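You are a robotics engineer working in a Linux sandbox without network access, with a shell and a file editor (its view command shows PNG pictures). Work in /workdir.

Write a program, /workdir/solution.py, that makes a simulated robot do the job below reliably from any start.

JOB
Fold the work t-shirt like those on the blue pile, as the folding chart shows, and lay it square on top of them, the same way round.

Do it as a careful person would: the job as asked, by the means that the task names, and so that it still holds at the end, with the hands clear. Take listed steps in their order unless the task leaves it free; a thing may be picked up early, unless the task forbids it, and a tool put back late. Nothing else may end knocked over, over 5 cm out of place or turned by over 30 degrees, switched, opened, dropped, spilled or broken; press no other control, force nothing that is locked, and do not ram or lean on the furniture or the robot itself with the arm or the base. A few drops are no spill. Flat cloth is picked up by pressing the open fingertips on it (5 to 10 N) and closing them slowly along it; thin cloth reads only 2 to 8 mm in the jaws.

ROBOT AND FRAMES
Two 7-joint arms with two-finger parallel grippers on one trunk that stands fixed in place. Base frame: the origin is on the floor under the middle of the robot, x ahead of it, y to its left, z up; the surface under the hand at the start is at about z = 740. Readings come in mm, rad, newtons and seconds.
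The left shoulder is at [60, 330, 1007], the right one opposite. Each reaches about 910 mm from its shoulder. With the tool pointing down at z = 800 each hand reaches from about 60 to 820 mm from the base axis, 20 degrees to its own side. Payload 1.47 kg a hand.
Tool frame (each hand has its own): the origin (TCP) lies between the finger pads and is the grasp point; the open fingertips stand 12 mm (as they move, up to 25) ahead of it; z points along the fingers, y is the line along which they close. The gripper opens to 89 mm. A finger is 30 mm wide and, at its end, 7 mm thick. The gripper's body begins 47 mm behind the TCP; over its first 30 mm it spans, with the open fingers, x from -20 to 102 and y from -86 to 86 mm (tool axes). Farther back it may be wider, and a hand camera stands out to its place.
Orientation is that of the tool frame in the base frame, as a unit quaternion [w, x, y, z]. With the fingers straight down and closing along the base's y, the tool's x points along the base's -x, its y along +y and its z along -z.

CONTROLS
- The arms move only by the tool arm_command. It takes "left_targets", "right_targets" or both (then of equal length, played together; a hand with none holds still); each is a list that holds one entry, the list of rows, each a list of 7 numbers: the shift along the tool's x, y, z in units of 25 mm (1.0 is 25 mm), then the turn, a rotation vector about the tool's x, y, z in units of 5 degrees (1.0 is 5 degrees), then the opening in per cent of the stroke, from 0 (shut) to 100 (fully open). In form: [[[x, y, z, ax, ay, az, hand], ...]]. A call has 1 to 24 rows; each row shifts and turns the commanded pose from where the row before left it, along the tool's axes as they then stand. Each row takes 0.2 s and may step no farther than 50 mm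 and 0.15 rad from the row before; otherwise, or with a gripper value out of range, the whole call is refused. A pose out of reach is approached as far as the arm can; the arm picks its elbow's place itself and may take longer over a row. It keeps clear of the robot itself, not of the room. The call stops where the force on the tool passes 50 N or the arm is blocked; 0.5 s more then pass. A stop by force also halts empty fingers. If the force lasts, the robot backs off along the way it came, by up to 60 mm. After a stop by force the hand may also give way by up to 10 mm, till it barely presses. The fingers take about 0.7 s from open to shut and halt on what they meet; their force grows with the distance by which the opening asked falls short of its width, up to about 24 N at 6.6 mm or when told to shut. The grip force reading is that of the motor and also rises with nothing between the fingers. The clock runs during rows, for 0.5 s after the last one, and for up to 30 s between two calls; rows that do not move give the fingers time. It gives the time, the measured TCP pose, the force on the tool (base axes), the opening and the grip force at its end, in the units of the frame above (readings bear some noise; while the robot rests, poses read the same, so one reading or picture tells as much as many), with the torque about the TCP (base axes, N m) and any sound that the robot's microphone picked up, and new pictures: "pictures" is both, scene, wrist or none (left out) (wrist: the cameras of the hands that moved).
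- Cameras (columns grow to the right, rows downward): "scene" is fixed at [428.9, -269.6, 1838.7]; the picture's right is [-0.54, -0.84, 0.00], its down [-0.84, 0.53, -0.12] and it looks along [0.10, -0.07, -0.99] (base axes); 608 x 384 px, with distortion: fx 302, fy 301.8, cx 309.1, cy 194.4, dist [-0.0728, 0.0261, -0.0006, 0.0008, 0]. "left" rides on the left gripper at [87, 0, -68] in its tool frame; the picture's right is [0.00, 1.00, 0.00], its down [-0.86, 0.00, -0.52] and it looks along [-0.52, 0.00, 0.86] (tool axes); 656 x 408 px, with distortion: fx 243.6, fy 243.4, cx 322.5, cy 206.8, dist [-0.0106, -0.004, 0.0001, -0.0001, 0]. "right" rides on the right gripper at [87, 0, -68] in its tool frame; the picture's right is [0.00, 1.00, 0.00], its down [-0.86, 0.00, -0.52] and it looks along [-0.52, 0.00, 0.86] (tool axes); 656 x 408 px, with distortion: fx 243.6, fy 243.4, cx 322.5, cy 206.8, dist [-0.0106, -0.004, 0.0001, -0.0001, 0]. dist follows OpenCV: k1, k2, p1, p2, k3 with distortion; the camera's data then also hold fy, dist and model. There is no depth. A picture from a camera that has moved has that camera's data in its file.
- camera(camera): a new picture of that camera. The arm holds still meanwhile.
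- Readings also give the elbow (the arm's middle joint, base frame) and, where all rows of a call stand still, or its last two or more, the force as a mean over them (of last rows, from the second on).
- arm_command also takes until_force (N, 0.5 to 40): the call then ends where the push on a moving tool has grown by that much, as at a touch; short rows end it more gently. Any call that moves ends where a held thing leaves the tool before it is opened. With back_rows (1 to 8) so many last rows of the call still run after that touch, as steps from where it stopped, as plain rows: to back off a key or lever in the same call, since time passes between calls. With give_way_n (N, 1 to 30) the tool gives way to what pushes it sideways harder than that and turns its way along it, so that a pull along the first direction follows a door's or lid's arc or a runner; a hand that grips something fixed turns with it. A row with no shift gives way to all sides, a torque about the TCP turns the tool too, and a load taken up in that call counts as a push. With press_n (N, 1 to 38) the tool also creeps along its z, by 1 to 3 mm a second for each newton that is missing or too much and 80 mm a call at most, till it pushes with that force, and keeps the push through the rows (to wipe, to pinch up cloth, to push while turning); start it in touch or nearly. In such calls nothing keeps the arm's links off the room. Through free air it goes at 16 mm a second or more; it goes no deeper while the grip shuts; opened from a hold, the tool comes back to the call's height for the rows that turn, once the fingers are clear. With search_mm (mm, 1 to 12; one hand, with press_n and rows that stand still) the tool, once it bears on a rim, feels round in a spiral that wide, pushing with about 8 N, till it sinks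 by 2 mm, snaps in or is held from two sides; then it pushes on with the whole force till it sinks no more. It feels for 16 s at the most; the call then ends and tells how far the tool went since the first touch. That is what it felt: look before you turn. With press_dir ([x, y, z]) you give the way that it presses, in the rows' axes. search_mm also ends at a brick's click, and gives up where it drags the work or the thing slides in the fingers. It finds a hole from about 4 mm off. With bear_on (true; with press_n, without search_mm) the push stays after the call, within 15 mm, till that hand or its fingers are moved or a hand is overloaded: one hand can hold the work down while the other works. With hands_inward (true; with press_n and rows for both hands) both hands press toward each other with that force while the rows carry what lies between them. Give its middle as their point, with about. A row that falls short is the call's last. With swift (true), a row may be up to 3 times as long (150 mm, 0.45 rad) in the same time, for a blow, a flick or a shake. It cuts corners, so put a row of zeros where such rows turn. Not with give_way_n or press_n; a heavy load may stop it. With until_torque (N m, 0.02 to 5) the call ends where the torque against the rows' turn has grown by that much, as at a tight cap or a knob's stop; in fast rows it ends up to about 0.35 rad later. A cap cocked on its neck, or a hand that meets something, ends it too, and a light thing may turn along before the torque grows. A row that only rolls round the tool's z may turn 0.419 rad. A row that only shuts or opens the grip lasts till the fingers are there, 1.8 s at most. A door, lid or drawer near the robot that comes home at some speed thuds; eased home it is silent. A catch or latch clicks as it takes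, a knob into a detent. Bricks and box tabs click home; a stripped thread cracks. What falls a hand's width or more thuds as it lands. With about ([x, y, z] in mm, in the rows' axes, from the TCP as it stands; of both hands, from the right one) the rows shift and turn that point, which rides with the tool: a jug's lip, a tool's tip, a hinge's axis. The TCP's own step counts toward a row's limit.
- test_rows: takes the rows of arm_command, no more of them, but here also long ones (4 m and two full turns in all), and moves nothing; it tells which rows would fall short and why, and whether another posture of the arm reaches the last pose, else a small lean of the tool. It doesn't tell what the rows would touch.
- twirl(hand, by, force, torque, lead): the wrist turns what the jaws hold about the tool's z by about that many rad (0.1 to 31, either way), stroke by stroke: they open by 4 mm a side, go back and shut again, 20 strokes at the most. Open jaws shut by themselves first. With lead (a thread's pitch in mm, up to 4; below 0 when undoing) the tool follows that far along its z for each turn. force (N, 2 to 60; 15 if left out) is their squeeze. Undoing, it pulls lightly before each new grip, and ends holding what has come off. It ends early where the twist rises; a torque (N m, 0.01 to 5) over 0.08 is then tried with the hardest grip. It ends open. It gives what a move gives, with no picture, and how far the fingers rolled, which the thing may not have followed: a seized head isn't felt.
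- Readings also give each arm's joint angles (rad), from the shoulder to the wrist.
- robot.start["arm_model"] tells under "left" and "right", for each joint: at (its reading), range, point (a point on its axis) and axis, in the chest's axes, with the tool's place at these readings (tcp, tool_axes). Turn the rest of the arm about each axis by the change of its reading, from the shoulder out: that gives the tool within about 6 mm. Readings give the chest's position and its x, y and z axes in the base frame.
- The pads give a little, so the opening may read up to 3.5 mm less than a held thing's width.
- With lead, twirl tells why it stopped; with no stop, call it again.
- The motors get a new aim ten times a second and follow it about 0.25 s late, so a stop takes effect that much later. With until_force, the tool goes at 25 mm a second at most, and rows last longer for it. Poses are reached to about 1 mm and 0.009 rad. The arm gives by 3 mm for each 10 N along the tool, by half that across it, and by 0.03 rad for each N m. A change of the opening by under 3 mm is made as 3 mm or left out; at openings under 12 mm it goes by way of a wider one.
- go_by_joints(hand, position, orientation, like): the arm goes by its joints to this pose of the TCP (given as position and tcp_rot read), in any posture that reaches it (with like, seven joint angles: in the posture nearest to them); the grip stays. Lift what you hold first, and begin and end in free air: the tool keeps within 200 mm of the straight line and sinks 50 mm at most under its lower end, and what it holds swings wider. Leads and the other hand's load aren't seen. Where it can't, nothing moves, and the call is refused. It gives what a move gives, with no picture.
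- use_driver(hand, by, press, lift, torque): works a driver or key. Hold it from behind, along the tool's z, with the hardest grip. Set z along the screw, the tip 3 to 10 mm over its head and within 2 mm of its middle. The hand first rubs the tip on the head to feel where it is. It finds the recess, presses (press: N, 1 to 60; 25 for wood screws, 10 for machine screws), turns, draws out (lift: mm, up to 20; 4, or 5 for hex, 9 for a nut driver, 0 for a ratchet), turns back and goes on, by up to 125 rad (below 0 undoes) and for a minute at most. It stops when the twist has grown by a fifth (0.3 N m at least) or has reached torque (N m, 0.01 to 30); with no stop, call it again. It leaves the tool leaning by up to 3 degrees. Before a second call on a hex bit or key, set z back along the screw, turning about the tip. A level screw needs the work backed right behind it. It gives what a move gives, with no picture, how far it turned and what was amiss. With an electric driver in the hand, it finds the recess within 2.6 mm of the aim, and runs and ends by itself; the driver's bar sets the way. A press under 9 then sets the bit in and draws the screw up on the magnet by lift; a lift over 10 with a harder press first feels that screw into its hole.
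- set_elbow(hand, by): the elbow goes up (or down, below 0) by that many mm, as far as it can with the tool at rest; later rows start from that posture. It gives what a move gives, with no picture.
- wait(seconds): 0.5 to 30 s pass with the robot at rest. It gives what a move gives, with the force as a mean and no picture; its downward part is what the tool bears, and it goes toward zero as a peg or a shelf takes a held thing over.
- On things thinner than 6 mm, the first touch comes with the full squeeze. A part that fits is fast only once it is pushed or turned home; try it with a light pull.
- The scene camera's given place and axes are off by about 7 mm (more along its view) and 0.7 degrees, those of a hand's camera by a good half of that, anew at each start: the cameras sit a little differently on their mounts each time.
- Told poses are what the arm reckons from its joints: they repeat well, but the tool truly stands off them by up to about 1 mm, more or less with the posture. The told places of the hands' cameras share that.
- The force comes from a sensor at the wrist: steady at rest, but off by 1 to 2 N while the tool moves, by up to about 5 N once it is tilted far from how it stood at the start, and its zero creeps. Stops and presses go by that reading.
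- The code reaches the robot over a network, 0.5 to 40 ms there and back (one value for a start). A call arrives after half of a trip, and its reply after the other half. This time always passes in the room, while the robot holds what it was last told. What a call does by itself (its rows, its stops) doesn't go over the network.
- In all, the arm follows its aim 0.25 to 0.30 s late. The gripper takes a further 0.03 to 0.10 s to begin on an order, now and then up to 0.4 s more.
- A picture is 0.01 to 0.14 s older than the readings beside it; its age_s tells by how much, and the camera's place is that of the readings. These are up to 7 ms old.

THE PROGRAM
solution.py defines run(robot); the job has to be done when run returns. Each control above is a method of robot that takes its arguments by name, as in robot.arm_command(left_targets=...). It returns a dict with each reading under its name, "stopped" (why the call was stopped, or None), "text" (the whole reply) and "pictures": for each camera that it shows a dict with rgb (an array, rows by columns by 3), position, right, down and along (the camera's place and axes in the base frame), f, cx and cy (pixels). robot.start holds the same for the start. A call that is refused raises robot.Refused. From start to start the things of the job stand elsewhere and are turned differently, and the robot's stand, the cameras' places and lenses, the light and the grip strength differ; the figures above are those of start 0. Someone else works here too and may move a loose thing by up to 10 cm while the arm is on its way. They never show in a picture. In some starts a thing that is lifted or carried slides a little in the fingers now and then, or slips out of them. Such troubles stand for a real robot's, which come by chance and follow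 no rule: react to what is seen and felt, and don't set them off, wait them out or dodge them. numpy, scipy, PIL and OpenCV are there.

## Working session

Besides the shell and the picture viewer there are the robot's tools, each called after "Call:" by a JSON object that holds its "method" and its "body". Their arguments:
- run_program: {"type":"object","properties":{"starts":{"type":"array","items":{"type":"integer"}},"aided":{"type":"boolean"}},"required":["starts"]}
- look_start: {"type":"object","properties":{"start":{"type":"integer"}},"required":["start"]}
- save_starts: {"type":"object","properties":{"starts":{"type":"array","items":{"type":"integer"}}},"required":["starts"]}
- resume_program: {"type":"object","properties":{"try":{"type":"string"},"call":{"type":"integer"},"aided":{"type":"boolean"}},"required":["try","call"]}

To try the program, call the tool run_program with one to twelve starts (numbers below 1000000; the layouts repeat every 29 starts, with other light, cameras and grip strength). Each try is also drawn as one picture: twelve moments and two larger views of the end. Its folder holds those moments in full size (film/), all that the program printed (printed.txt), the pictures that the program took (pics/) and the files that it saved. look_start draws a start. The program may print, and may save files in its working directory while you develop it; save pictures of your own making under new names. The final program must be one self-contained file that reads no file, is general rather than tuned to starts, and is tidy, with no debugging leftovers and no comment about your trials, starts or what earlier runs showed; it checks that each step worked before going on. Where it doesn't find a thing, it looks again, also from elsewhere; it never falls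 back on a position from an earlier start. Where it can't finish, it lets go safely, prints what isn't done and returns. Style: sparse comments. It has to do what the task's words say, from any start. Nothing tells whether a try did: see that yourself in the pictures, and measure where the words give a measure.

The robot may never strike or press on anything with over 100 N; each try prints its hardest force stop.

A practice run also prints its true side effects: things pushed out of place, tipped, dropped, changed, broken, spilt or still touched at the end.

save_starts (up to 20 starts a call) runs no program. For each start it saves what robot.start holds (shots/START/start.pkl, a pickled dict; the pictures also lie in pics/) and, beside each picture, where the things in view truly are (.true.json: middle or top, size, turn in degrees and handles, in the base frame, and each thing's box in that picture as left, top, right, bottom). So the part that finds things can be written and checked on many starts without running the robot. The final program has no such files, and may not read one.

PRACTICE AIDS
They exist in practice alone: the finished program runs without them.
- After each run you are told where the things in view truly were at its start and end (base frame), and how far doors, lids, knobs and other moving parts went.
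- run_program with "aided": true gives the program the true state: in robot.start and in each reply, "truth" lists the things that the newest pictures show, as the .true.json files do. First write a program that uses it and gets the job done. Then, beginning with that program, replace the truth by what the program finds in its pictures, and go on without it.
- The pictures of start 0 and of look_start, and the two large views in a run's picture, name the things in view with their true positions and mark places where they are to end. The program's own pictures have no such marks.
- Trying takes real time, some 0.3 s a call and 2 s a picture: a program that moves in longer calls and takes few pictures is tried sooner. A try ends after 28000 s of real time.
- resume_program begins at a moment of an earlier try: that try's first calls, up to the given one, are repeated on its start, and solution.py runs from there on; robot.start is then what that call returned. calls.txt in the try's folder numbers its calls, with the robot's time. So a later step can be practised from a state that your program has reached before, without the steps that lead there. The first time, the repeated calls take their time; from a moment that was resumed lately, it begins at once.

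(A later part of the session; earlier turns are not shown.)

View /workdir/v/a.png

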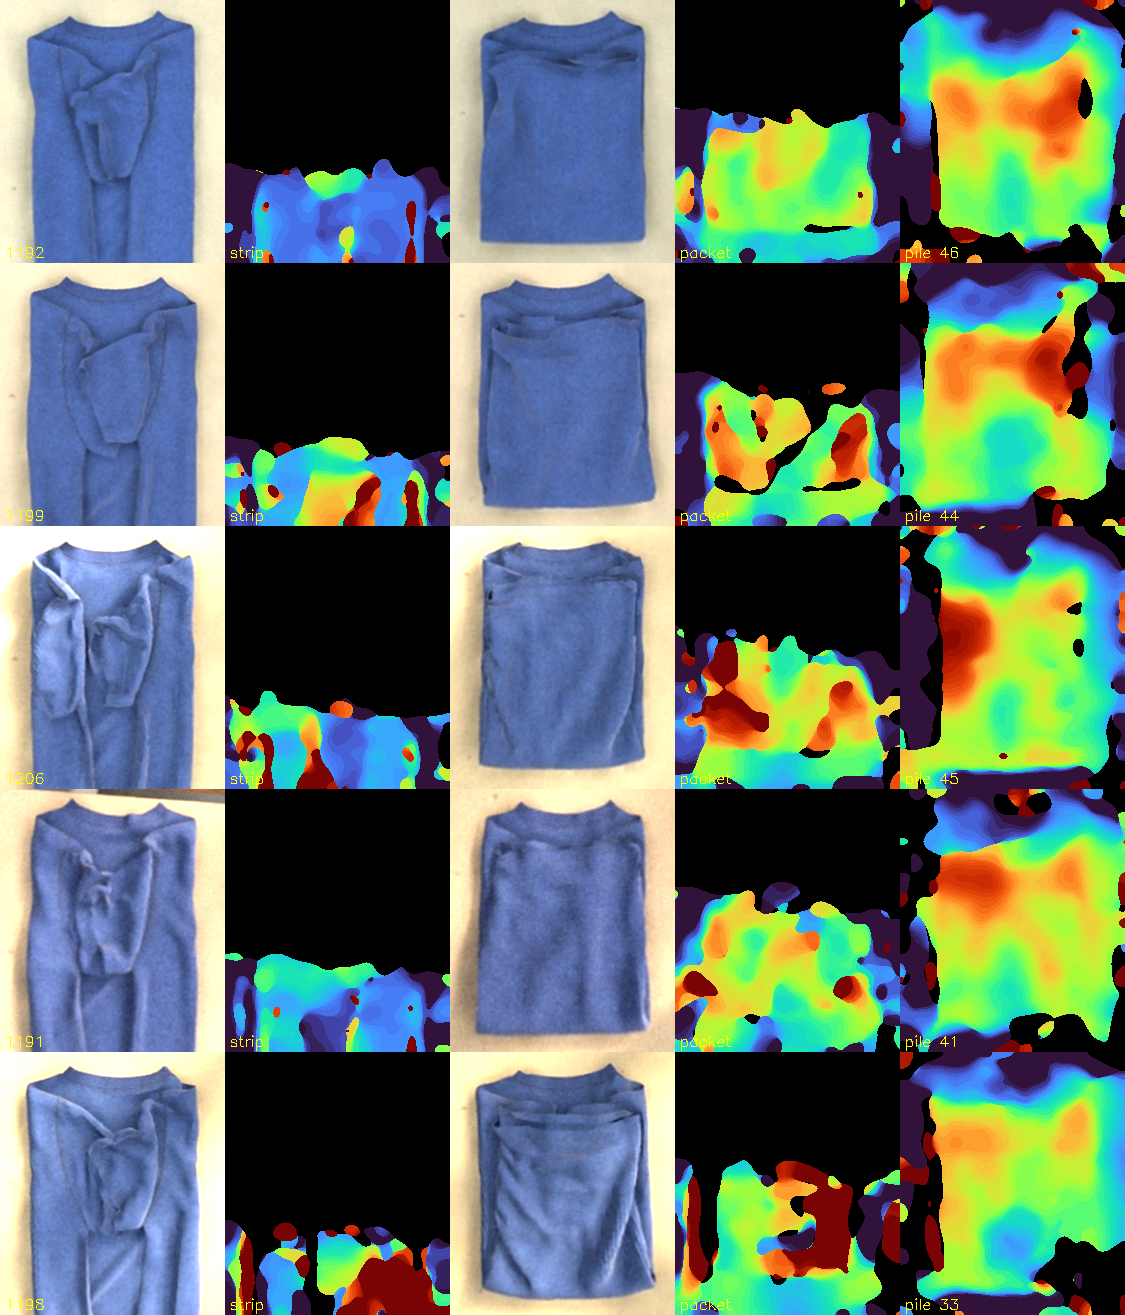

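```bash
cd /workdir/dev; ls; wc -l p*.py; cat b.sh f.sh
```

```text
b.sh
cmp.py
dbg.py
e.sh
ev.py
exp.py
f.sh
fin.py
fin2.py
flat.py
ft.py
ft2.py
fu.py
hm.py
hm2.py
hm3.py
lg.sh
m.sh
mk.sh
mo.py
mock.py
off.py
old
ov.py
p0_head.py
p1_arms.py
p2_eyes.py
p3_find.py
p4_hands.py
p5_job.py
pk.py
pl.py
pp.py
prof.py
pv.py
raw.py
skew.py
sl.py
st.py
starts.json
sv.py
t8.py
tab.py
tail.py
tl.py
var.py
x6.py
y1.py
   43 p0_head.py
  187 p1_arms.py
  115 p2_eyes.py
  143 p3_find.py
  144 p4_hands.py
  390 p5_job.py
   11 pk.py
   11 pl.py
   16 pp.py
   10 prof.py
   14 pv.py
 1084 total
#!/bin/bash
cd /workdir/dev; ./mk.sh p0_head.py p1_arms.py p2_eyes.py p3_find.py p4_hands.py p5_job.py dbg.py var.py
#!/bin/bash
cd /workdir/dev; ./mk.sh p0_head.py p1_arms.py p2_eyes.py p3_find.py p4_hands.py p5_job.py
```

```bash
cd /workdir/dev; cat p0_head.py p1_arms.py p2_eyes.py
```

```text
"""Fold the work t-shirt as the chart shows and lay it on the pile.

Lengths are mm and angles degrees, in the base frame, unless said otherwise.
"""
import math
import re
from contextlib import suppress

import cv2
import numpy as np
from scipy import ndimage
from scipy.optimize import least_squares, minimize
from scipy.spatial.transform import Rotation

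HANDS = ("left", "right")
SHOULDER = {"left": np.array([60.0, 330.0, 1007.0]), "right": np.array([60.0, -330.0, 1007.0])}
MID_YAW = {"left": 168.0, "right": -168.0}
TABLE = 740.0
OPEN = 89.0
PRESS = 7.5
SWIVEL = 45.0


class Trouble(Exception):
    """A step did not work."""


def unit(angle):
    return np.stack([np.cos(np.radians(angle)), np.sin(np.radians(angle))], -1)


def heading(v):
    return math.degrees(math.atan2(v[1], v[0]))


def wrap(angle, middle=0.0, period=360.0):
    return (angle - middle + period / 2) % period - period / 2 + middle


def length(v):
    return np.linalg.norm(v, axis=-1)


# ---------------------------------------------------------------- arms

def pose(xy, z, yaw, gap, lean=(0.0, 0.0)):
    """Middle of the fingertips, turn about the vertical, jaw gap, and the way the tips lean."""
    return np.array([xy[0], xy[1], z, yaw, gap, lean[0], lean[1]], float)


def changed(p, shift=(0.0, 0.0), z=None, yaw=None, gap=None, lean=None):
    return pose(p[:2] + shift, p[2] if z is None else z, p[3] if yaw is None else yaw,
                p[4] if gap is None else gap, p[5:] if lean is None else lean)


def tip_length(gap):
    return np.interp(gap, [0, 30, 45, 60, 75, OPEN], [24.6, 24.6, 23.6, 21.0, 17.0, 12.5])


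def tool_axis(lean):
    size = np.radians(length(lean))[..., None]
    return np.concatenate([np.radians(lean) * np.sinc(size / np.pi), -np.cos(size)], -1)


def reach(hand, poses):
    """The outward way, the lean that the reach demands along it, and how far poses still lie beyond reach."""
    poses = np.atleast_2d(poses)
    tips, back = poses[:, :3] - SHOULDER[hand], 247.0 + tip_length(poses[:, 4])
    outward = tips[:, :2] / length(tips[:, :2])[:, None]
    extra = np.arange(0.0, 110.0, 0.5)
    axis = tool_axis(poses[:, None, 5:] + extra[:, None] * outward[:, None])
    wrist = tips[:, None] - back[:, None, None] * axis
    along = (wrist * axis).sum(-1)
    stretch = np.hypot(along, length(wrist - along[..., None] * axis) - 76.0)
    allowed = -axis[..., 2] > np.cos(np.radians(np.minimum(42.0 + 0.4 * (poses[:, 2:3] - TABLE), 110.0)))
    stretch[:, 1:][~allowed[:, 1:]] = np.inf
    cramped = np.clip(200.0 - length(wrist[:, 0, :2]), 0.0, 120.0) * (tips[:, 2] < 0)
    lean = extra[np.maximum(stretch, 628.0).argmin(1)] - np.degrees(cramped / back)
    return outward, lean, np.maximum(stretch.min(1) - 630.0, 0.0)


def tool_poses(hand, poses):
    """TCP positions and rotations for poses; the tool leans as far as the reach demands."""
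    poses = np.atleast_2d(poses)
    outward, more, beyond = reach(hand, poses)
    lean = poses[:, 5:] + more[:, None] * outward
    reached = poses[:, :3] - np.c_[beyond[:, None] * outward, 0 * beyond]
    tilt = Rotation.from_rotvec(np.c_[lean[:, 1], -lean[:, 0], 0 * more], degrees=True)
    turn = tilt * Rotation.from_euler("z", poses[:, 3], degrees=True) * Rotation.from_rotvec([0, np.pi, 0])
    return reached - tip_length(poses[:, 4])[:, None] * tool_axis(lean), turn


def standing(hand, p, level):
    """The pose at the height that puts the lowest finger corner at a level."""
    axes = tool_poses(hand, changed(p, z=level))[1][0].as_matrix()
    return changed(p, z=level + 14.0 * abs(axes[2, 0]) + (p[4] / 2 + 7.0) * abs(axes[2, 1]))


def jaw_yaw(hand, closing, camera):
    """Yaw that closes the jaws along one heading, with the camera nearest to another."""
    yaw = wrap(closing + 90.0, camera + 180.0, 180.0)
    return wrap(yaw, MID_YAW[hand])


class Arms:
    """Plays paths of poses as rows and keeps track of where the hands were sent."""

    def __init__(self, robot):
        self.robot, self.reply = robot, robot.start
        self.sent = {h: self.measured(h) for h in HANDS}
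        self.at = {h: self.read_pose(h, MID_YAW[h], self.gap(h)) for h in HANDS}

    def measured(self, hand):
        w, x, y, z = self.reply[hand + "_tcp_rot"]
        return np.array(self.reply[hand + "_position"], float), Rotation.from_quat([x, y, z, w])

    def gap(self, hand):
        return self.reply[hand + "_width"]

    def force(self, hand):
        return np.array(self.reply[hand + "_wrist_force"], float)

    def torque(self, hand):
        return 1000.0 * np.array(self.reply[hand + "_ft_torque"], float)

    def elbow_swivel(self, hand):
        return abs(math.degrees(self.reply[hand + "_joint angles"][2]))

    def read_pose(self, hand, near_yaw, gap):
        place, turn = self.measured(hand)
        axis = turn.apply([0, 0, 1])
        lean = unit(heading(axis)) * math.degrees(math.acos(np.clip(-axis[2], -1, 1)))
        upright = Rotation.from_rotvec([-lean[1], lean[0], 0], degrees=True) * turn
        tip = place + tip_length(gap) * axis
        return pose(tip, tip[2], wrap(heading(upright.apply([-1, 0, 0])), near_yaw), gap, lean)

    def miss(self, hand):
        return length(self.measured(hand)[0] - tool_poses(hand, self.at[hand])[0][0])

    def sample(self, start, goals, step, least):
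        """Poses from start to goals, spaced so that no row is too long for any hand."""
        share = np.linspace(0, 1, 25)
        cost = np.full(24, 1e-6)
        for h, goal in goals.items():
            places, turns = tool_poses(h, start[h] + share[:, None] * (goal - start[h]))
            angles = (turns[:-1].inv() * turns[1:]).magnitude()
            roll_only = abs(goal[3] - start[h][3]) / 24 * math.pi / 180
            cost = np.maximum(cost, np.maximum(length(np.diff(places, axis=0)) / step,
                                               np.maximum(angles, roll_only) / 0.13))
        total = np.r_[0, np.cumsum(cost)]
        count = max(least, math.ceil(total[-1] - 0.02))
        shares = np.interp(np.linspace(0, total[-1], count + 1)[1:], total, share)
        return [{h: start[h] + s * (goals[h] - start[h]) for h in goals} for s in shares]

    def move(self, *legs, step=46.0, pictures=None, skips=5, **options):
        """Each leg maps hands to poses, and may hold its own "step" and least number of "rows".

        The path may skip that many stretches that an arm cannot reach.
        """
        hands = [h for h in HANDS if any(h in leg for leg in legs)]
        here, path = {h: self.at[h] for h in hands}, []
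        for leg in legs:
            goals = {h: leg.get(h, here[h]) for h in hands}
            path += self.sample(here, goals, leg.get("step", step), leg.get("rows", 1))
            here = goals
        while path:
            done = self.send(path[:24], pictures if len(path) <= 24 else None, options)
            if self.reply["stopped"] and "out of reach" not in self.reply["stopped"]:
                if "until_force" in options:
                    return self.reply
                raise Trouble("a move was stopped: " + self.reply["stopped"])
            skips -= bool(self.reply["stopped"]) or done < len(path[:24])
            if skips < 0:
                raise Trouble("an arm cannot get where it should")
            path = path[done + 2 * (done < len(path[:24])):] or path[-1:] * (done < len(path[:24]))
        return self.reply

    def send(self, path, pictures, options):
        """One call; gives how many poses of the path were passed."""
        hands = list(path[0])
        aims = {h: tool_poses(h, [p[h] for p in path]) for h in hands}
        rows, trace, passed = {h: [] for h in hands}, {h: [self.sent[h]] for h in hands}, []
        for k, poses in enumerate(path):
            shift = {h: aims[h][0][k] - trace[h][-1][0] for h in hands}
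            turn = {h: (trace[h][-1][1].inv() * aims[h][1][k]).as_rotvec() for h in hands}
            parts = max(1, *(math.ceil(max(length(shift[h]) / 49.5, length(turn[h]) / 0.148)) for h in hands))
            for part in range(min(parts, 24 - len(passed))):
                for h in hands:
                    place, axes = trace[h][-1]
                    rows[h].append([*axes.inv().apply(shift[h] / parts) / 25.0, *np.degrees(turn[h] / parts) / 5.0,
                                    np.clip(100.0 * poses[h][4] / OPEN, 0.0, 100.0)])
                    trace[h].append((place + shift[h] / parts, axes * Rotation.from_rotvec(turn[h] / parts)))
                passed.append(k + (part == parts - 1))
        targets = {h + "_targets": [np.array(rows[h]).tolist()] for h in hands}
        self.reply = self.robot.arm_command(**targets, **options, **({"pictures": pictures} if pictures else {}))
        short = dict(re.findall(r"(left|right) hand out of reach.*?row (\d+)", self.reply["text"]))
        last = min(map(int, short.values()), default=len(passed))
        for h in hands:
            self.at[h] = path[max(passed[last - 1], 1) - 1][h]
            (place, axes), (aim, aim_axes) = self.measured(h), trace[h][last]
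            if h in short:
                self.sent[h] = place, axes
            elif self.reply["stopped"] and not short:
                self.sent[h] = place, axes
                self.at[h] = self.read_pose(h, self.at[h][3], self.at[h][4])
            elif length(self.force(h)) < 2.5:
                halfway = Rotation.from_rotvec((aim_axes.inv() * axes).as_rotvec() / 2)
                self.sent[h] = (aim + place) / 2, aim_axes * halfway
            else:
                self.sent[h] = aim, aim_axes
        return passed[last - 1]

    def reposture(self, hand, goal):
        """Go to a pose in free air with the elbow straight above the arm."""
        (place,), turn = tool_poses(hand, goal)
        side = -1.0 if hand == "left" else 1.0
        bearing = heading(place - SHOULDER[hand])
        like = [math.radians(side * bearing), -0.1, 0.0, 1.7, 0.0, 1.5,
                math.radians(side * (bearing - goal[3]) - 180.0)]
        x, y, z, w = turn[0].as_quat().tolist()
        try:
            self.reply = self.robot.go_by_joints(hand=hand, position=place.tolist(), orientation=[w, x, y, z],
                                                 like=like)
        except self.robot.Refused:
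            return self.move({hand: goal})
        self.sent[hand] = self.measured(hand)
        self.at[hand] = changed(goal, gap=self.at[hand][4])
        return self.reply


# ---------------------------------------------------------------- cameras

CAMERA_PLACE = np.array([86.5, 0.0, -68.4])
CAMERA_AXES = np.array([[0, 1, 0], [-0.8561, 0, -0.5168], [-0.5168, 0, 0.8561]])
CELL = 2.0
ORIGIN = np.array([100.0, -1000.0])
GRID = ORIGIN + CELL * np.stack(np.mgrid[:476, :876], -1).astype(np.float32)


def pixels(picture, points):
    """Pixel places of points given in a camera's axes."""
    depth = np.maximum(points[..., 2:], 1.0)
    xy = np.clip(points[..., :2] / depth, -2.0, 2.0)
    r2 = (xy * xy).sum(-1, keepdims=True)
    k1, k2 = picture["dist"][:2]
    return xy * (1 + k1 * r2 + k2 * r2 * r2) * [picture["f"], picture["fy"]] + [picture["cx"], picture["cy"]]


def probe(image, uv):
    return ndimage.map_coordinates(image, [uv[..., 1], uv[..., 0]], order=1, mode="nearest")


def in_camera(points, mount):
    """Tool-frame points in the axes of a hand camera that is off its mount by (shift, turn)."""
    return (points - CAMERA_PLACE - mount[:3]) @ CAMERA_AXES.T @ Rotation.from_rotvec(mount[3:]).as_matrix()


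def find_mount(picture):
    """How a hand camera sits on its mount, from the outline of the open fingers in its picture."""
    edges = [((12, 45.1, 11.9), (-12, 45.1, 11.9), 10), ((-15.6, 45.1, 8), (-15.6, 45.1, -15), 10),
             ((14.2, 48.1, 11.9), (14.2, 51.1, 11.9), 5), ((15, 52.2, 9), (15, 52.2, -2), 7)]
    points = np.concatenate([np.linspace(a, b, n) * [1, s, 1] for s in (1, -1) for a, b, n in edges])
    ways = np.concatenate([np.tile(np.subtract(b, a) * [1, s, 1], (n, 1)) for s in (1, -1) for a, b, n in edges])

    def seen(p, mount=np.zeros(6)):
        return pixels(picture, in_camera(p, mount))

    normal = (seen(points + 0.01 * ways) - seen(points))[:, ::-1] * [1, -1]
    inside = seen(np.sign(points) * [0, 46, 0] + [5, 0, 0])
    normal *= (np.sign(((seen(points) - inside) * normal).sum(1)) / length(normal))[:, None]
    light = picture["rgb"].max(2).astype(np.float32)
    soft, sharp = cv2.GaussianBlur(np.log(light + 8), (0, 0), 1.5), cv2.GaussianBlur(light, (0, 0), 0.7)
    shifts = np.mgrid[-14:14.1:1.4, -14:14.1:1.4, -14:14.1:1.4].reshape(3, -1).T
    uv = seen(points - shifts[:, None])
    contrast = np.clip(probe(soft, uv + 2.5 * normal) - probe(soft, uv - 2.5 * normal), -0.3, 0.6).mean(1)
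    if contrast.max() < 0.4:
        return None
    mount, span = np.r_[shifts[contrast.argmax()], 0, 0, 0], np.arange(-4, 4.01, 0.25)
    for _ in range(2):
        line = seen(points, mount)[:, None] + span[:, None] * normal[:, None]
        rise = probe(sharp, line + normal[:, None]) - probe(sharp, line - normal[:, None])
        weight = np.clip(rise - 0.6 * rise.max(1, keepdims=True), 0, None)[..., None] + 1e-9
        edge = (weight * line).sum(1) / weight.sum(1)
        mount = least_squares(lambda m: np.r_[((seen(points, m) - edge) * normal).sum(1), m[:3] / 8, m[3:] / 0.005],
                              mount, loss="soft_l1", f_scale=0.5).x
    return mount


class View:
    """One picture of a hand camera, with the camera's place corrected for its mount."""

    def __init__(self, picture, mount, gap=OPEN):
        self.picture = picture
        told = np.array([picture["right"], picture["down"], picture["along"]])
        self.place = picture["position"] + mount[:3] @ CAMERA_AXES.T @ told
        self.axes = Rotation.from_rotvec(mount[3:]).as_matrix().T @ told
        self.rgb = picture["rgb"].astype(np.float32)
        self.clear = np.full(self.rgb.shape[:2], 255, np.uint8)
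        for s in (1, -1):
            tip = tip_length(gap) + 2.5
            finger = np.array([(x, s * (gap / 2 + y), z)
                               for x in (-19, 19) for y, z in ((-2, tip), (12, tip), (-2, -40), (40, -40))])
            corners = pixels(picture, in_camera(finger, mount)).astype(np.int32)
            cv2.fillConvexPoly(self.clear, cv2.convexHull(corners), 0)
        self.clear[335:] = 0
        self.clear = cv2.erode(self.clear, np.ones((5, 5), np.uint8), borderValue=0)

    def project(self, xy, z):
        points = np.concatenate([xy, np.broadcast_to(z, xy.shape[:-1])[..., None]], -1)
        return pixels(self.picture, (points - self.place) @ self.axes.T)


def cells(xy):
    return (np.asarray(xy) - ORIGIN)[..., ::-1] / CELL


class Plan:
    """A top view of the plane at height z, each place taken from the picture that sees it most squarely."""

    def __init__(self, views, z=TABLE + 4):
        self.views = views
        self.rgb = np.zeros(GRID.shape[:2] + (3,), np.float32)
        self.cloth = np.zeros(GRID.shape[:2], bool)
        best = np.zeros(GRID.shape[:2])
        for view in views:
            uv = view.project(GRID, z).astype(np.float32)
            rgb = cv2.remap(view.rgb, uv, None, cv2.INTER_LINEAR)
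            clear = cv2.remap(view.clear, uv, None, cv2.INTER_NEAREST) > 0
            worth = clear / np.hypot(length(GRID - view.place[:2]), 0.5 * (view.place[2] - z))
            take = worth > best
            self.rgb[take], self.cloth[take], best[take] = rgb[take], is_blue(rgb, clear)[take], worth[take]
        self.seen = best > 0
        self.cloth = ndimage.binary_opening(self.cloth, iterations=1)


def is_blue(rgb, valid):
    red, green, blue = np.moveaxis(cv2.GaussianBlur(rgb, (0, 0), 0.6), -1, 0)
    tint = (blue - red) / (red + green + blue + 20)
    cloth, table = valid & (tint > 0.08) & (blue > 1.12 * green), valid & (tint < -0.01)
    if cloth.sum() < 200 or table.sum() < 200:
        return cloth
    limit = 0.6 * np.median(tint[table]) + 0.4 * np.median(tint[cloth])
    return valid & (tint > max(limit, 0.03)) & (blue > 1.04 * green)
```

```bash
cd /workdir/dev; cat p3_find.py p4_hands.py
```

```text
# ---------------------------------------------------------------- finding things

# The flat shirt: across from its middle, and down from the collar's points.
TOP_LINE = np.array([(0, 20), (45, 15), (79, 0), (200, 83), (356, 208)], float)
LAID_LINE = np.array([(0, 22), (45, 16), (78, 0), (110, 20), (140, 32), (200, 54)], float)
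HALF_BODY = 236.0
BODY_LENGTH = 675.0
PILE_LINE = np.array([(0, 13), (40, 10), (67, 0), (85, 16), (130, 29)], float)
HALF_PILE = 140.0
PILE_LENGTH = 362.0
PILE_MIDDLE = 178.0
PILE_TOP = TABLE + 59


class Frame:
    """Garment coordinates: a runs to the left when looking toward the collar, b toward the hem."""

    def __init__(self, origin, angle):
        self.origin, self.angle = np.array(origin, float), angle
        self.up, self.left = unit(angle), unit(angle + 90)

    def at(self, a, b):
        return self.origin + np.multiply.outer(a, self.left) - np.multiply.outer(b, self.up)

    def of(self, xy):
        return np.stack([(xy - self.origin) @ self.left, (self.origin - xy) @ self.up], -1)


def blobs(plan, least=300e2):
    """Cloth regions of at least that area, largest first."""
    labels, count = ndimage.label(plan.cloth)
    masks = [ndimage.binary_fill_holes(labels == k) for k in 1 + np.flatnonzero(
        np.bincount(labels.ravel(), minlength=count + 1)[1:] * CELL ** 2 > least)]
    return sorted(masks, key=np.sum, reverse=True)


def depth_map(mask):
    """Distance into a region from its outline; negative outside."""
    inside, outside = (cv2.distanceTransform(m.astype(np.uint8), cv2.DIST_L2, 5) for m in (mask, ~mask))
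    return CELL * np.where(mask, inside - 0.5, 0.5 - outside)


def outline_along(depth, start, way, span=70.0):
    """Where the region ends, going along a unit direction, within span of start."""
    steps = np.arange(-span, span, 0.5)
    inside = probe(depth, cells(start + steps[:, None] * way)) > 0
    ends = steps[:-1][inside[:-1] & ~inside[1:]]
    if not len(ends):
        raise Trouble("an edge of the shirt is not where it should be")
    return start + way * ends[np.abs(ends).argmin()]


def near_edge(plan):
    """The x of the table's near edge."""
    red = np.where(plan.seen & ~plan.cloth, np.log(plan.rgb[..., 0] + 10), np.nan)
    xs, ys = GRID[2:-2, 0, 0], GRID[0, :, 1]
    rise = np.nan_to_num(red[4:] - red[:-4])[:, (ys > -600) & (ys < 400)].clip(0, 0.4).mean(1)
    return xs[(xs < 420) & (rise > 0.2)].max(initial=xs[0]) - CELL


def shows_print(plan, mask):
    """Whether the light lettering of the shirt's front shows in a region."""
    red = plan.rgb[..., 0][depth_map(mask) > 20]
    return (red > 2.2 * np.median(red) + 10).sum() * CELL ** 2 > 300


def top_line(reach, line=TOP_LINE):
    """Points and outward normals along the shirt's top outline, out to a = +-reach."""
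    a = np.arange(-reach, reach + 1.0, 10.0)
    b = np.interp(np.abs(a), *line.T)
    normal = np.c_[np.gradient(b, a), -np.ones_like(a)]
    return np.c_[a, b], normal / length(normal)[:, None]


def best_frame(fit, start, steps, fine):
    """The frame near a start that a function likes best, and that function's value."""
    v = np.r_[start.origin, start.angle]
    best = minimize(lambda v: -fit(Frame(v[:2], v[2])), v, method="Nelder-Mead",
                    options={"initial_simplex": np.vstack([v, v + np.diag(steps)]), "xatol": fine, "fatol": fine / 500})
    return Frame(best.x[:2], best.x[2]), -best.fun


def find_shoulders(mask):
    """The frame that puts collar, shoulders and sleeve tops on the region's outline, and the share that fits."""
    depth = depth_map(mask)
    points, normal = top_line(330)

    def fit(frame):
        off = [probe(depth, cells(frame.at(*(points + s * normal).T))) + s for s in (-12, 12)]
        return np.exp(-0.5 * (off[0] ** 2 + off[1] ** 2) / 7 ** 2).mean()

    rim = GRID[::3, ::3][np.abs(depth[::3, ::3]) < 3]
    options = []
    for angle in range(0, 360, 4):
        frame = Frame((0, 0), angle)
        origins = rim - frame.at(*TOP_LINE[2])
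        off = [probe(depth, cells(origins[:, None] + frame.at(*(points + s * normal)[::2].T))) + s for s in (-12, 12)]
        score = np.exp(-0.5 * (off[0] ** 2 + off[1] ** 2) / 12 ** 2).mean(1)
        options.append((score.max(), *origins[score.argmax()], angle))
    fits = [best_frame(fit, Frame((x, y), angle), (5, 5, 2), 0.1) for _, x, y, angle in sorted(options)[-8:]]
    frame, share = max(fits, key=lambda f: f[1])
    return Frame(frame.origin, wrap(frame.angle)), share


def fit_outline(depth, guess, points, normal, width=8.0):
    """The frame near the guess that puts the points on a region's outline, and the share that fits."""
    def fit(frame, width):
        off = [probe(depth, cells(frame.at(*(points + s * normal).T))) + s for s in (-6, 6)]
        return np.exp(-0.25 * (off[0] ** 2 + off[1] ** 2) / width ** 2).mean()

    rough, _ = best_frame(lambda frame: fit(frame, 3 * width), guess, (6, 6, 1.5), 0.05)
    return best_frame(lambda frame: fit(frame, width), rough, (6, 6, 1.5), 0.05)


def side(a, first, last, last_a=None):
    """Points and outward normals along one side of a garment."""
    b = np.arange(first, last + 1.0, 20.0)
    return np.c_[np.linspace(a, last_a or a, len(b)), b], np.c_[0 * b + np.sign(a), 0 * b]


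def joined(*parts):
    return [np.concatenate(p) for p in zip(*parts)]


def across(b, reach):
    """Points and outward normals along a garment's lower end."""
    a = np.arange(-reach, reach + 1.0, 20.0)
    return np.c_[a, 0 * a + b], np.c_[0 * a, 0 * a + 1]


def find_pile(plan, like=None):
    """The share that fits, frame and points of the topmost shirt on the pile (turned about like that, if given)."""
    outline = joined(top_line(125, PILE_LINE), side(HALF_PILE, 50, 340), side(-HALF_PILE, 50, 340),
                     across(PILE_LENGTH, 120))
    fits = [(0.0, None, None)]
    for mask in blobs(plan, 700e2):
        middle, _, angle = cv2.minAreaRect(GRID[mask].astype(np.float32))
        depth = depth_map(mask)
        for turn in angle + np.arange(0, 360, 90):
            if like is None or abs(wrap(turn - like)) < 45:
                frame, share = fit_outline(depth, Frame(middle + unit(turn) * PILE_MIDDLE, wrap(turn)), *outline, 5.0)
                fits.append((share, frame, GRID[mask]))
    return max(fits, key=lambda f: f[0])
# ---------------------------------------------------------------- handling cloth

class Pinch:
    """A pinch at an edge: the inner finger pins the cloth, the outer one slides up to it along the table.

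    Far from the shoulder the jaws are skewed so that the tool can lean for reach with both fingers down.
    """

    def __init__(self, hand, edge, inward, camera, gap=45.0, deep=35.0, rise=2.0, scoop=3.0, cant=0.0):
        self.hand, self.edge, self.outward = hand, edge, -inward
        self.spot, self.rise, self.level = edge + deep * inward, rise, TABLE - 2.5
        skew, tilt = np.mgrid[-60:61:5, -32:33:2].reshape(2, -1)
        ways, asides = unit(heading(inward) + skew), tilt[:, None] * unit(heading(inward) + skew + 90)
        gaps = np.minimum(gap / np.cos(np.radians(skew)), max(gap, 70.0))
        first = [pose(self.spot - w * g / 2, TABLE, 0, g, a + w * math.degrees(rise / g))
                 for w, g, a in zip(ways, gaps, asides)]
        last = [pose(self.spot, TABLE, 0, 0, a + w * scoop) for w, a in zip(ways, asides)]
        lacking = np.maximum(reach(hand, first)[1], 0) + np.maximum(reach(hand, last)[1], 0)
        best = (np.hypot(skew / 2.5, tilt - cant) + 20 * lacking).argmin()
        self.inward, self.aside, self.gap, self.skew = ways[best], asides[best], gaps[best], skew[best]
        # Sliding outward under load close to the shoulder would wedge the arm.
        radial = self.spot - SHOULDER[hand][:2]
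        self.wedges = length(radial) < 470 and radial @ self.inward > 0.5 * length(radial)
        self.give, self.ease, self.scoop = (0.3, 1.0, 0.0) if self.wedges else (0.0, 0.0, scoop)
        self.grip = self.spot - self.give * self.gap * self.inward
        self.yaw = jaw_yaw(hand, heading(inward), camera) + self.skew

    def pose(self, share=1.0, wiggle=0.0):
        """The pose with a share of the first gap left."""
        gap = share * self.gap
        most = max(math.atan(self.rise / (self.gap + 7)), math.radians(self.scoop))
        lean = min(math.atan(self.rise / (gap + 7)), most)
        middle = self.spot - self.inward * (gap / 2 + (1 - share) * self.give * self.gap)
        leaning = pose(middle, 0, self.yaw + wiggle, gap, math.degrees(max(lean, -0.1)) * self.inward + self.aside)
        return standing(self.hand, leaning, self.level + (1 - share) * self.ease)

    def balance(self, push, torque):
        """Corrects height and lean from what the wrist feels; tells whether both fingers bore well."""
        inner = 0.5 + (torque[0] * self.inward[1] - torque[1] * self.inward[0]) / max(push, 2.0) / (self.gap + 7)
        change = 0.0 if push < 2 else 1.4 if inner > 0.8 else -0.9 if inner < 0.1 else 0.0
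        self.rise += change
        self.level = max(self.level + np.clip(0.3 * (push - PRESS), -2.5, 6.0) - 0.5 * max(change, 0), TABLE - 6)
        return not change and abs(push - PRESS) < 4


class Worker:
    """Looking and the basic moves with cloth."""

    def __init__(self, robot):
        self.arms = Arms(robot)
        self.mounts = dict.fromkeys(HANDS)
        self.offset = np.zeros(2)
        self.views()

    def views(self):
        pictures = self.arms.reply["pictures"]
        for h in HANDS:
            if h in pictures and self.mounts[h] is None and self.arms.gap(h) > OPEN - 1:
                self.mounts[h] = find_mount(pictures[h])
        return [View(pictures[h], np.zeros(6) if self.mounts[h] is None else self.mounts[h], self.arms.gap(h))
                for h in HANDS if h in pictures]

    def lookout(self, hand, xy):
        return pose(xy + self.offset, 1190, wrap(-90, MID_YAW[hand]), OPEN, (0, 14))

    def look(self, **places):
        """Pictures from the hands, high over their places."""
        arms, goals = self.arms, {h: self.lookout(h, xy) for h, xy in places.items()}
        arms.move({h: changed(arms.at[h], z=max(arms.at[h][2], 900)) for h in goals}, goals, {"rows": 2},
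                  pictures="wrist")
        views = self.views()
        for h in goals:
            if arms.elbow_swivel(h) > SWIVEL:
                arms.reposture(h, goals[h])
        return views

    def pinch(self, *pinches, least=1.8, watch=True):
        """Press the open fingertips on the cloth and close them along it, till each holds at least that much."""
        arms = self.arms

        def above(height):
            return {p.hand: changed(p.pose(), z=p.pose()[2] + height) for p in pinches}

        arms.move(above(80), above(40) | {"rows": 2}, pictures="wrist" if watch else None)
        if any(arms.miss(p.hand) > 8 for p in pinches):
            raise Trouble("a hand cannot reach the cloth")
        if watch:
            depth = depth_map(Plan(self.views()).cloth)
            for p in pinches:
                outline_along(depth, p.edge, p.outward, 22.0)
        free = {p.hand: (arms.force(p.hand)[2], arms.torque(p.hand)) for p in pinches}
        arms.move(above(8), above(0) | {"rows": 2}, skips=0)
        for _ in range(4):
            if all([p.balance(arms.force(p.hand)[2] - free[p.hand][0], arms.torque(p.hand) - free[p.hand][1])
                    for p in pinches]):
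                break
            arms.move(above(0) | {"rows": 2}, skips=0)
        arms.move(*[{p.hand: p.pose(share, 1.5 * (k % 2)) for p in pinches}
                    for k, share in enumerate([1, 0.8, 0.6, 0.4, 0.2, 0, 0, 0])],
                  skips=0, **({"press_n": PRESS} if any(p.wedges for p in pinches) else {}))
        self.check_grip([p.hand for p in pinches], least)

    def check_grip(self, hands, least=0.8):
        for h in hands:
            if self.arms.gap(h) < least:
                raise Trouble(f"the {h} hand holds too little cloth")

    def swing(self, goals, height):
        """Carry what the hands hold over to the goals in an arc."""
        starts = {h: self.arms.at[h] for h in goals}
        legs = []
        for turn in np.linspace(0, math.pi, 7)[1:]:
            share, up = (1 - math.cos(turn)) / 2, [0, 0, height * math.sin(turn), 0, 0, 0, 0]
            legs.append({h: p + share * (goals[h] - p) + up for h, p in starts.items()})
        self.arms.move(*legs, step=25)

    def release(self, hands, way, follow):
        """Open the hands and draw them off along a way, then up."""
        def gone(by, rise):
            return {h: changed(self.arms.at[h], by * way, z=self.arms.at[h][2] + rise, gap=40) for h in hands}

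        self.arms.move(gone(0, 0) | {"rows": 2}, gone(follow, 5) | {"step": 25}, gone(follow + 10, 90))

    def smooth_off(self, way, *path):
        """Open both hands ahead of the trailing finger, which then strokes the held end flat: path of (way, z)."""
        legs = [{h: changed(self.arms.at[h], (by + 22) * way, z=z, gap=50) for h in HANDS} for by, z in path]
        self.arms.move(legs[0] | {"rows": 3}, *legs[1:], step=22)

    def let_go(self):
        """Set down whatever the hands hold, open them and lift them clear."""
        arms = self.arms
        arms.at = {h: arms.read_pose(h, p[3], p[4]) for h, p in arms.at.items()}
        holding = [h for h in HANDS if arms.at[h][4] == 0 and arms.gap(h) > 0.8]
        if holding and all(arms.at[h][2] > TABLE + 40 for h in holding):
            with suppress(Trouble):
                arms.move({h: changed(arms.at[h], z=TABLE + 25) for h in holding}, until_force=8)
        for h, away in (("right", -70), ("left", 70)):
            p = changed(arms.at[h], z=arms.at[h][2] + 4, gap=max(arms.at[h][4], 45))
            with suppress(Trouble):
                arms.move({h: p, "rows": 3}, {h: changed(p, z=max(p[2], PILE_TOP + 70))},
                          {h: changed(p, (0, away), z=max(p[2], 950))})
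                arms.reposture(h, arms.at[h])
```

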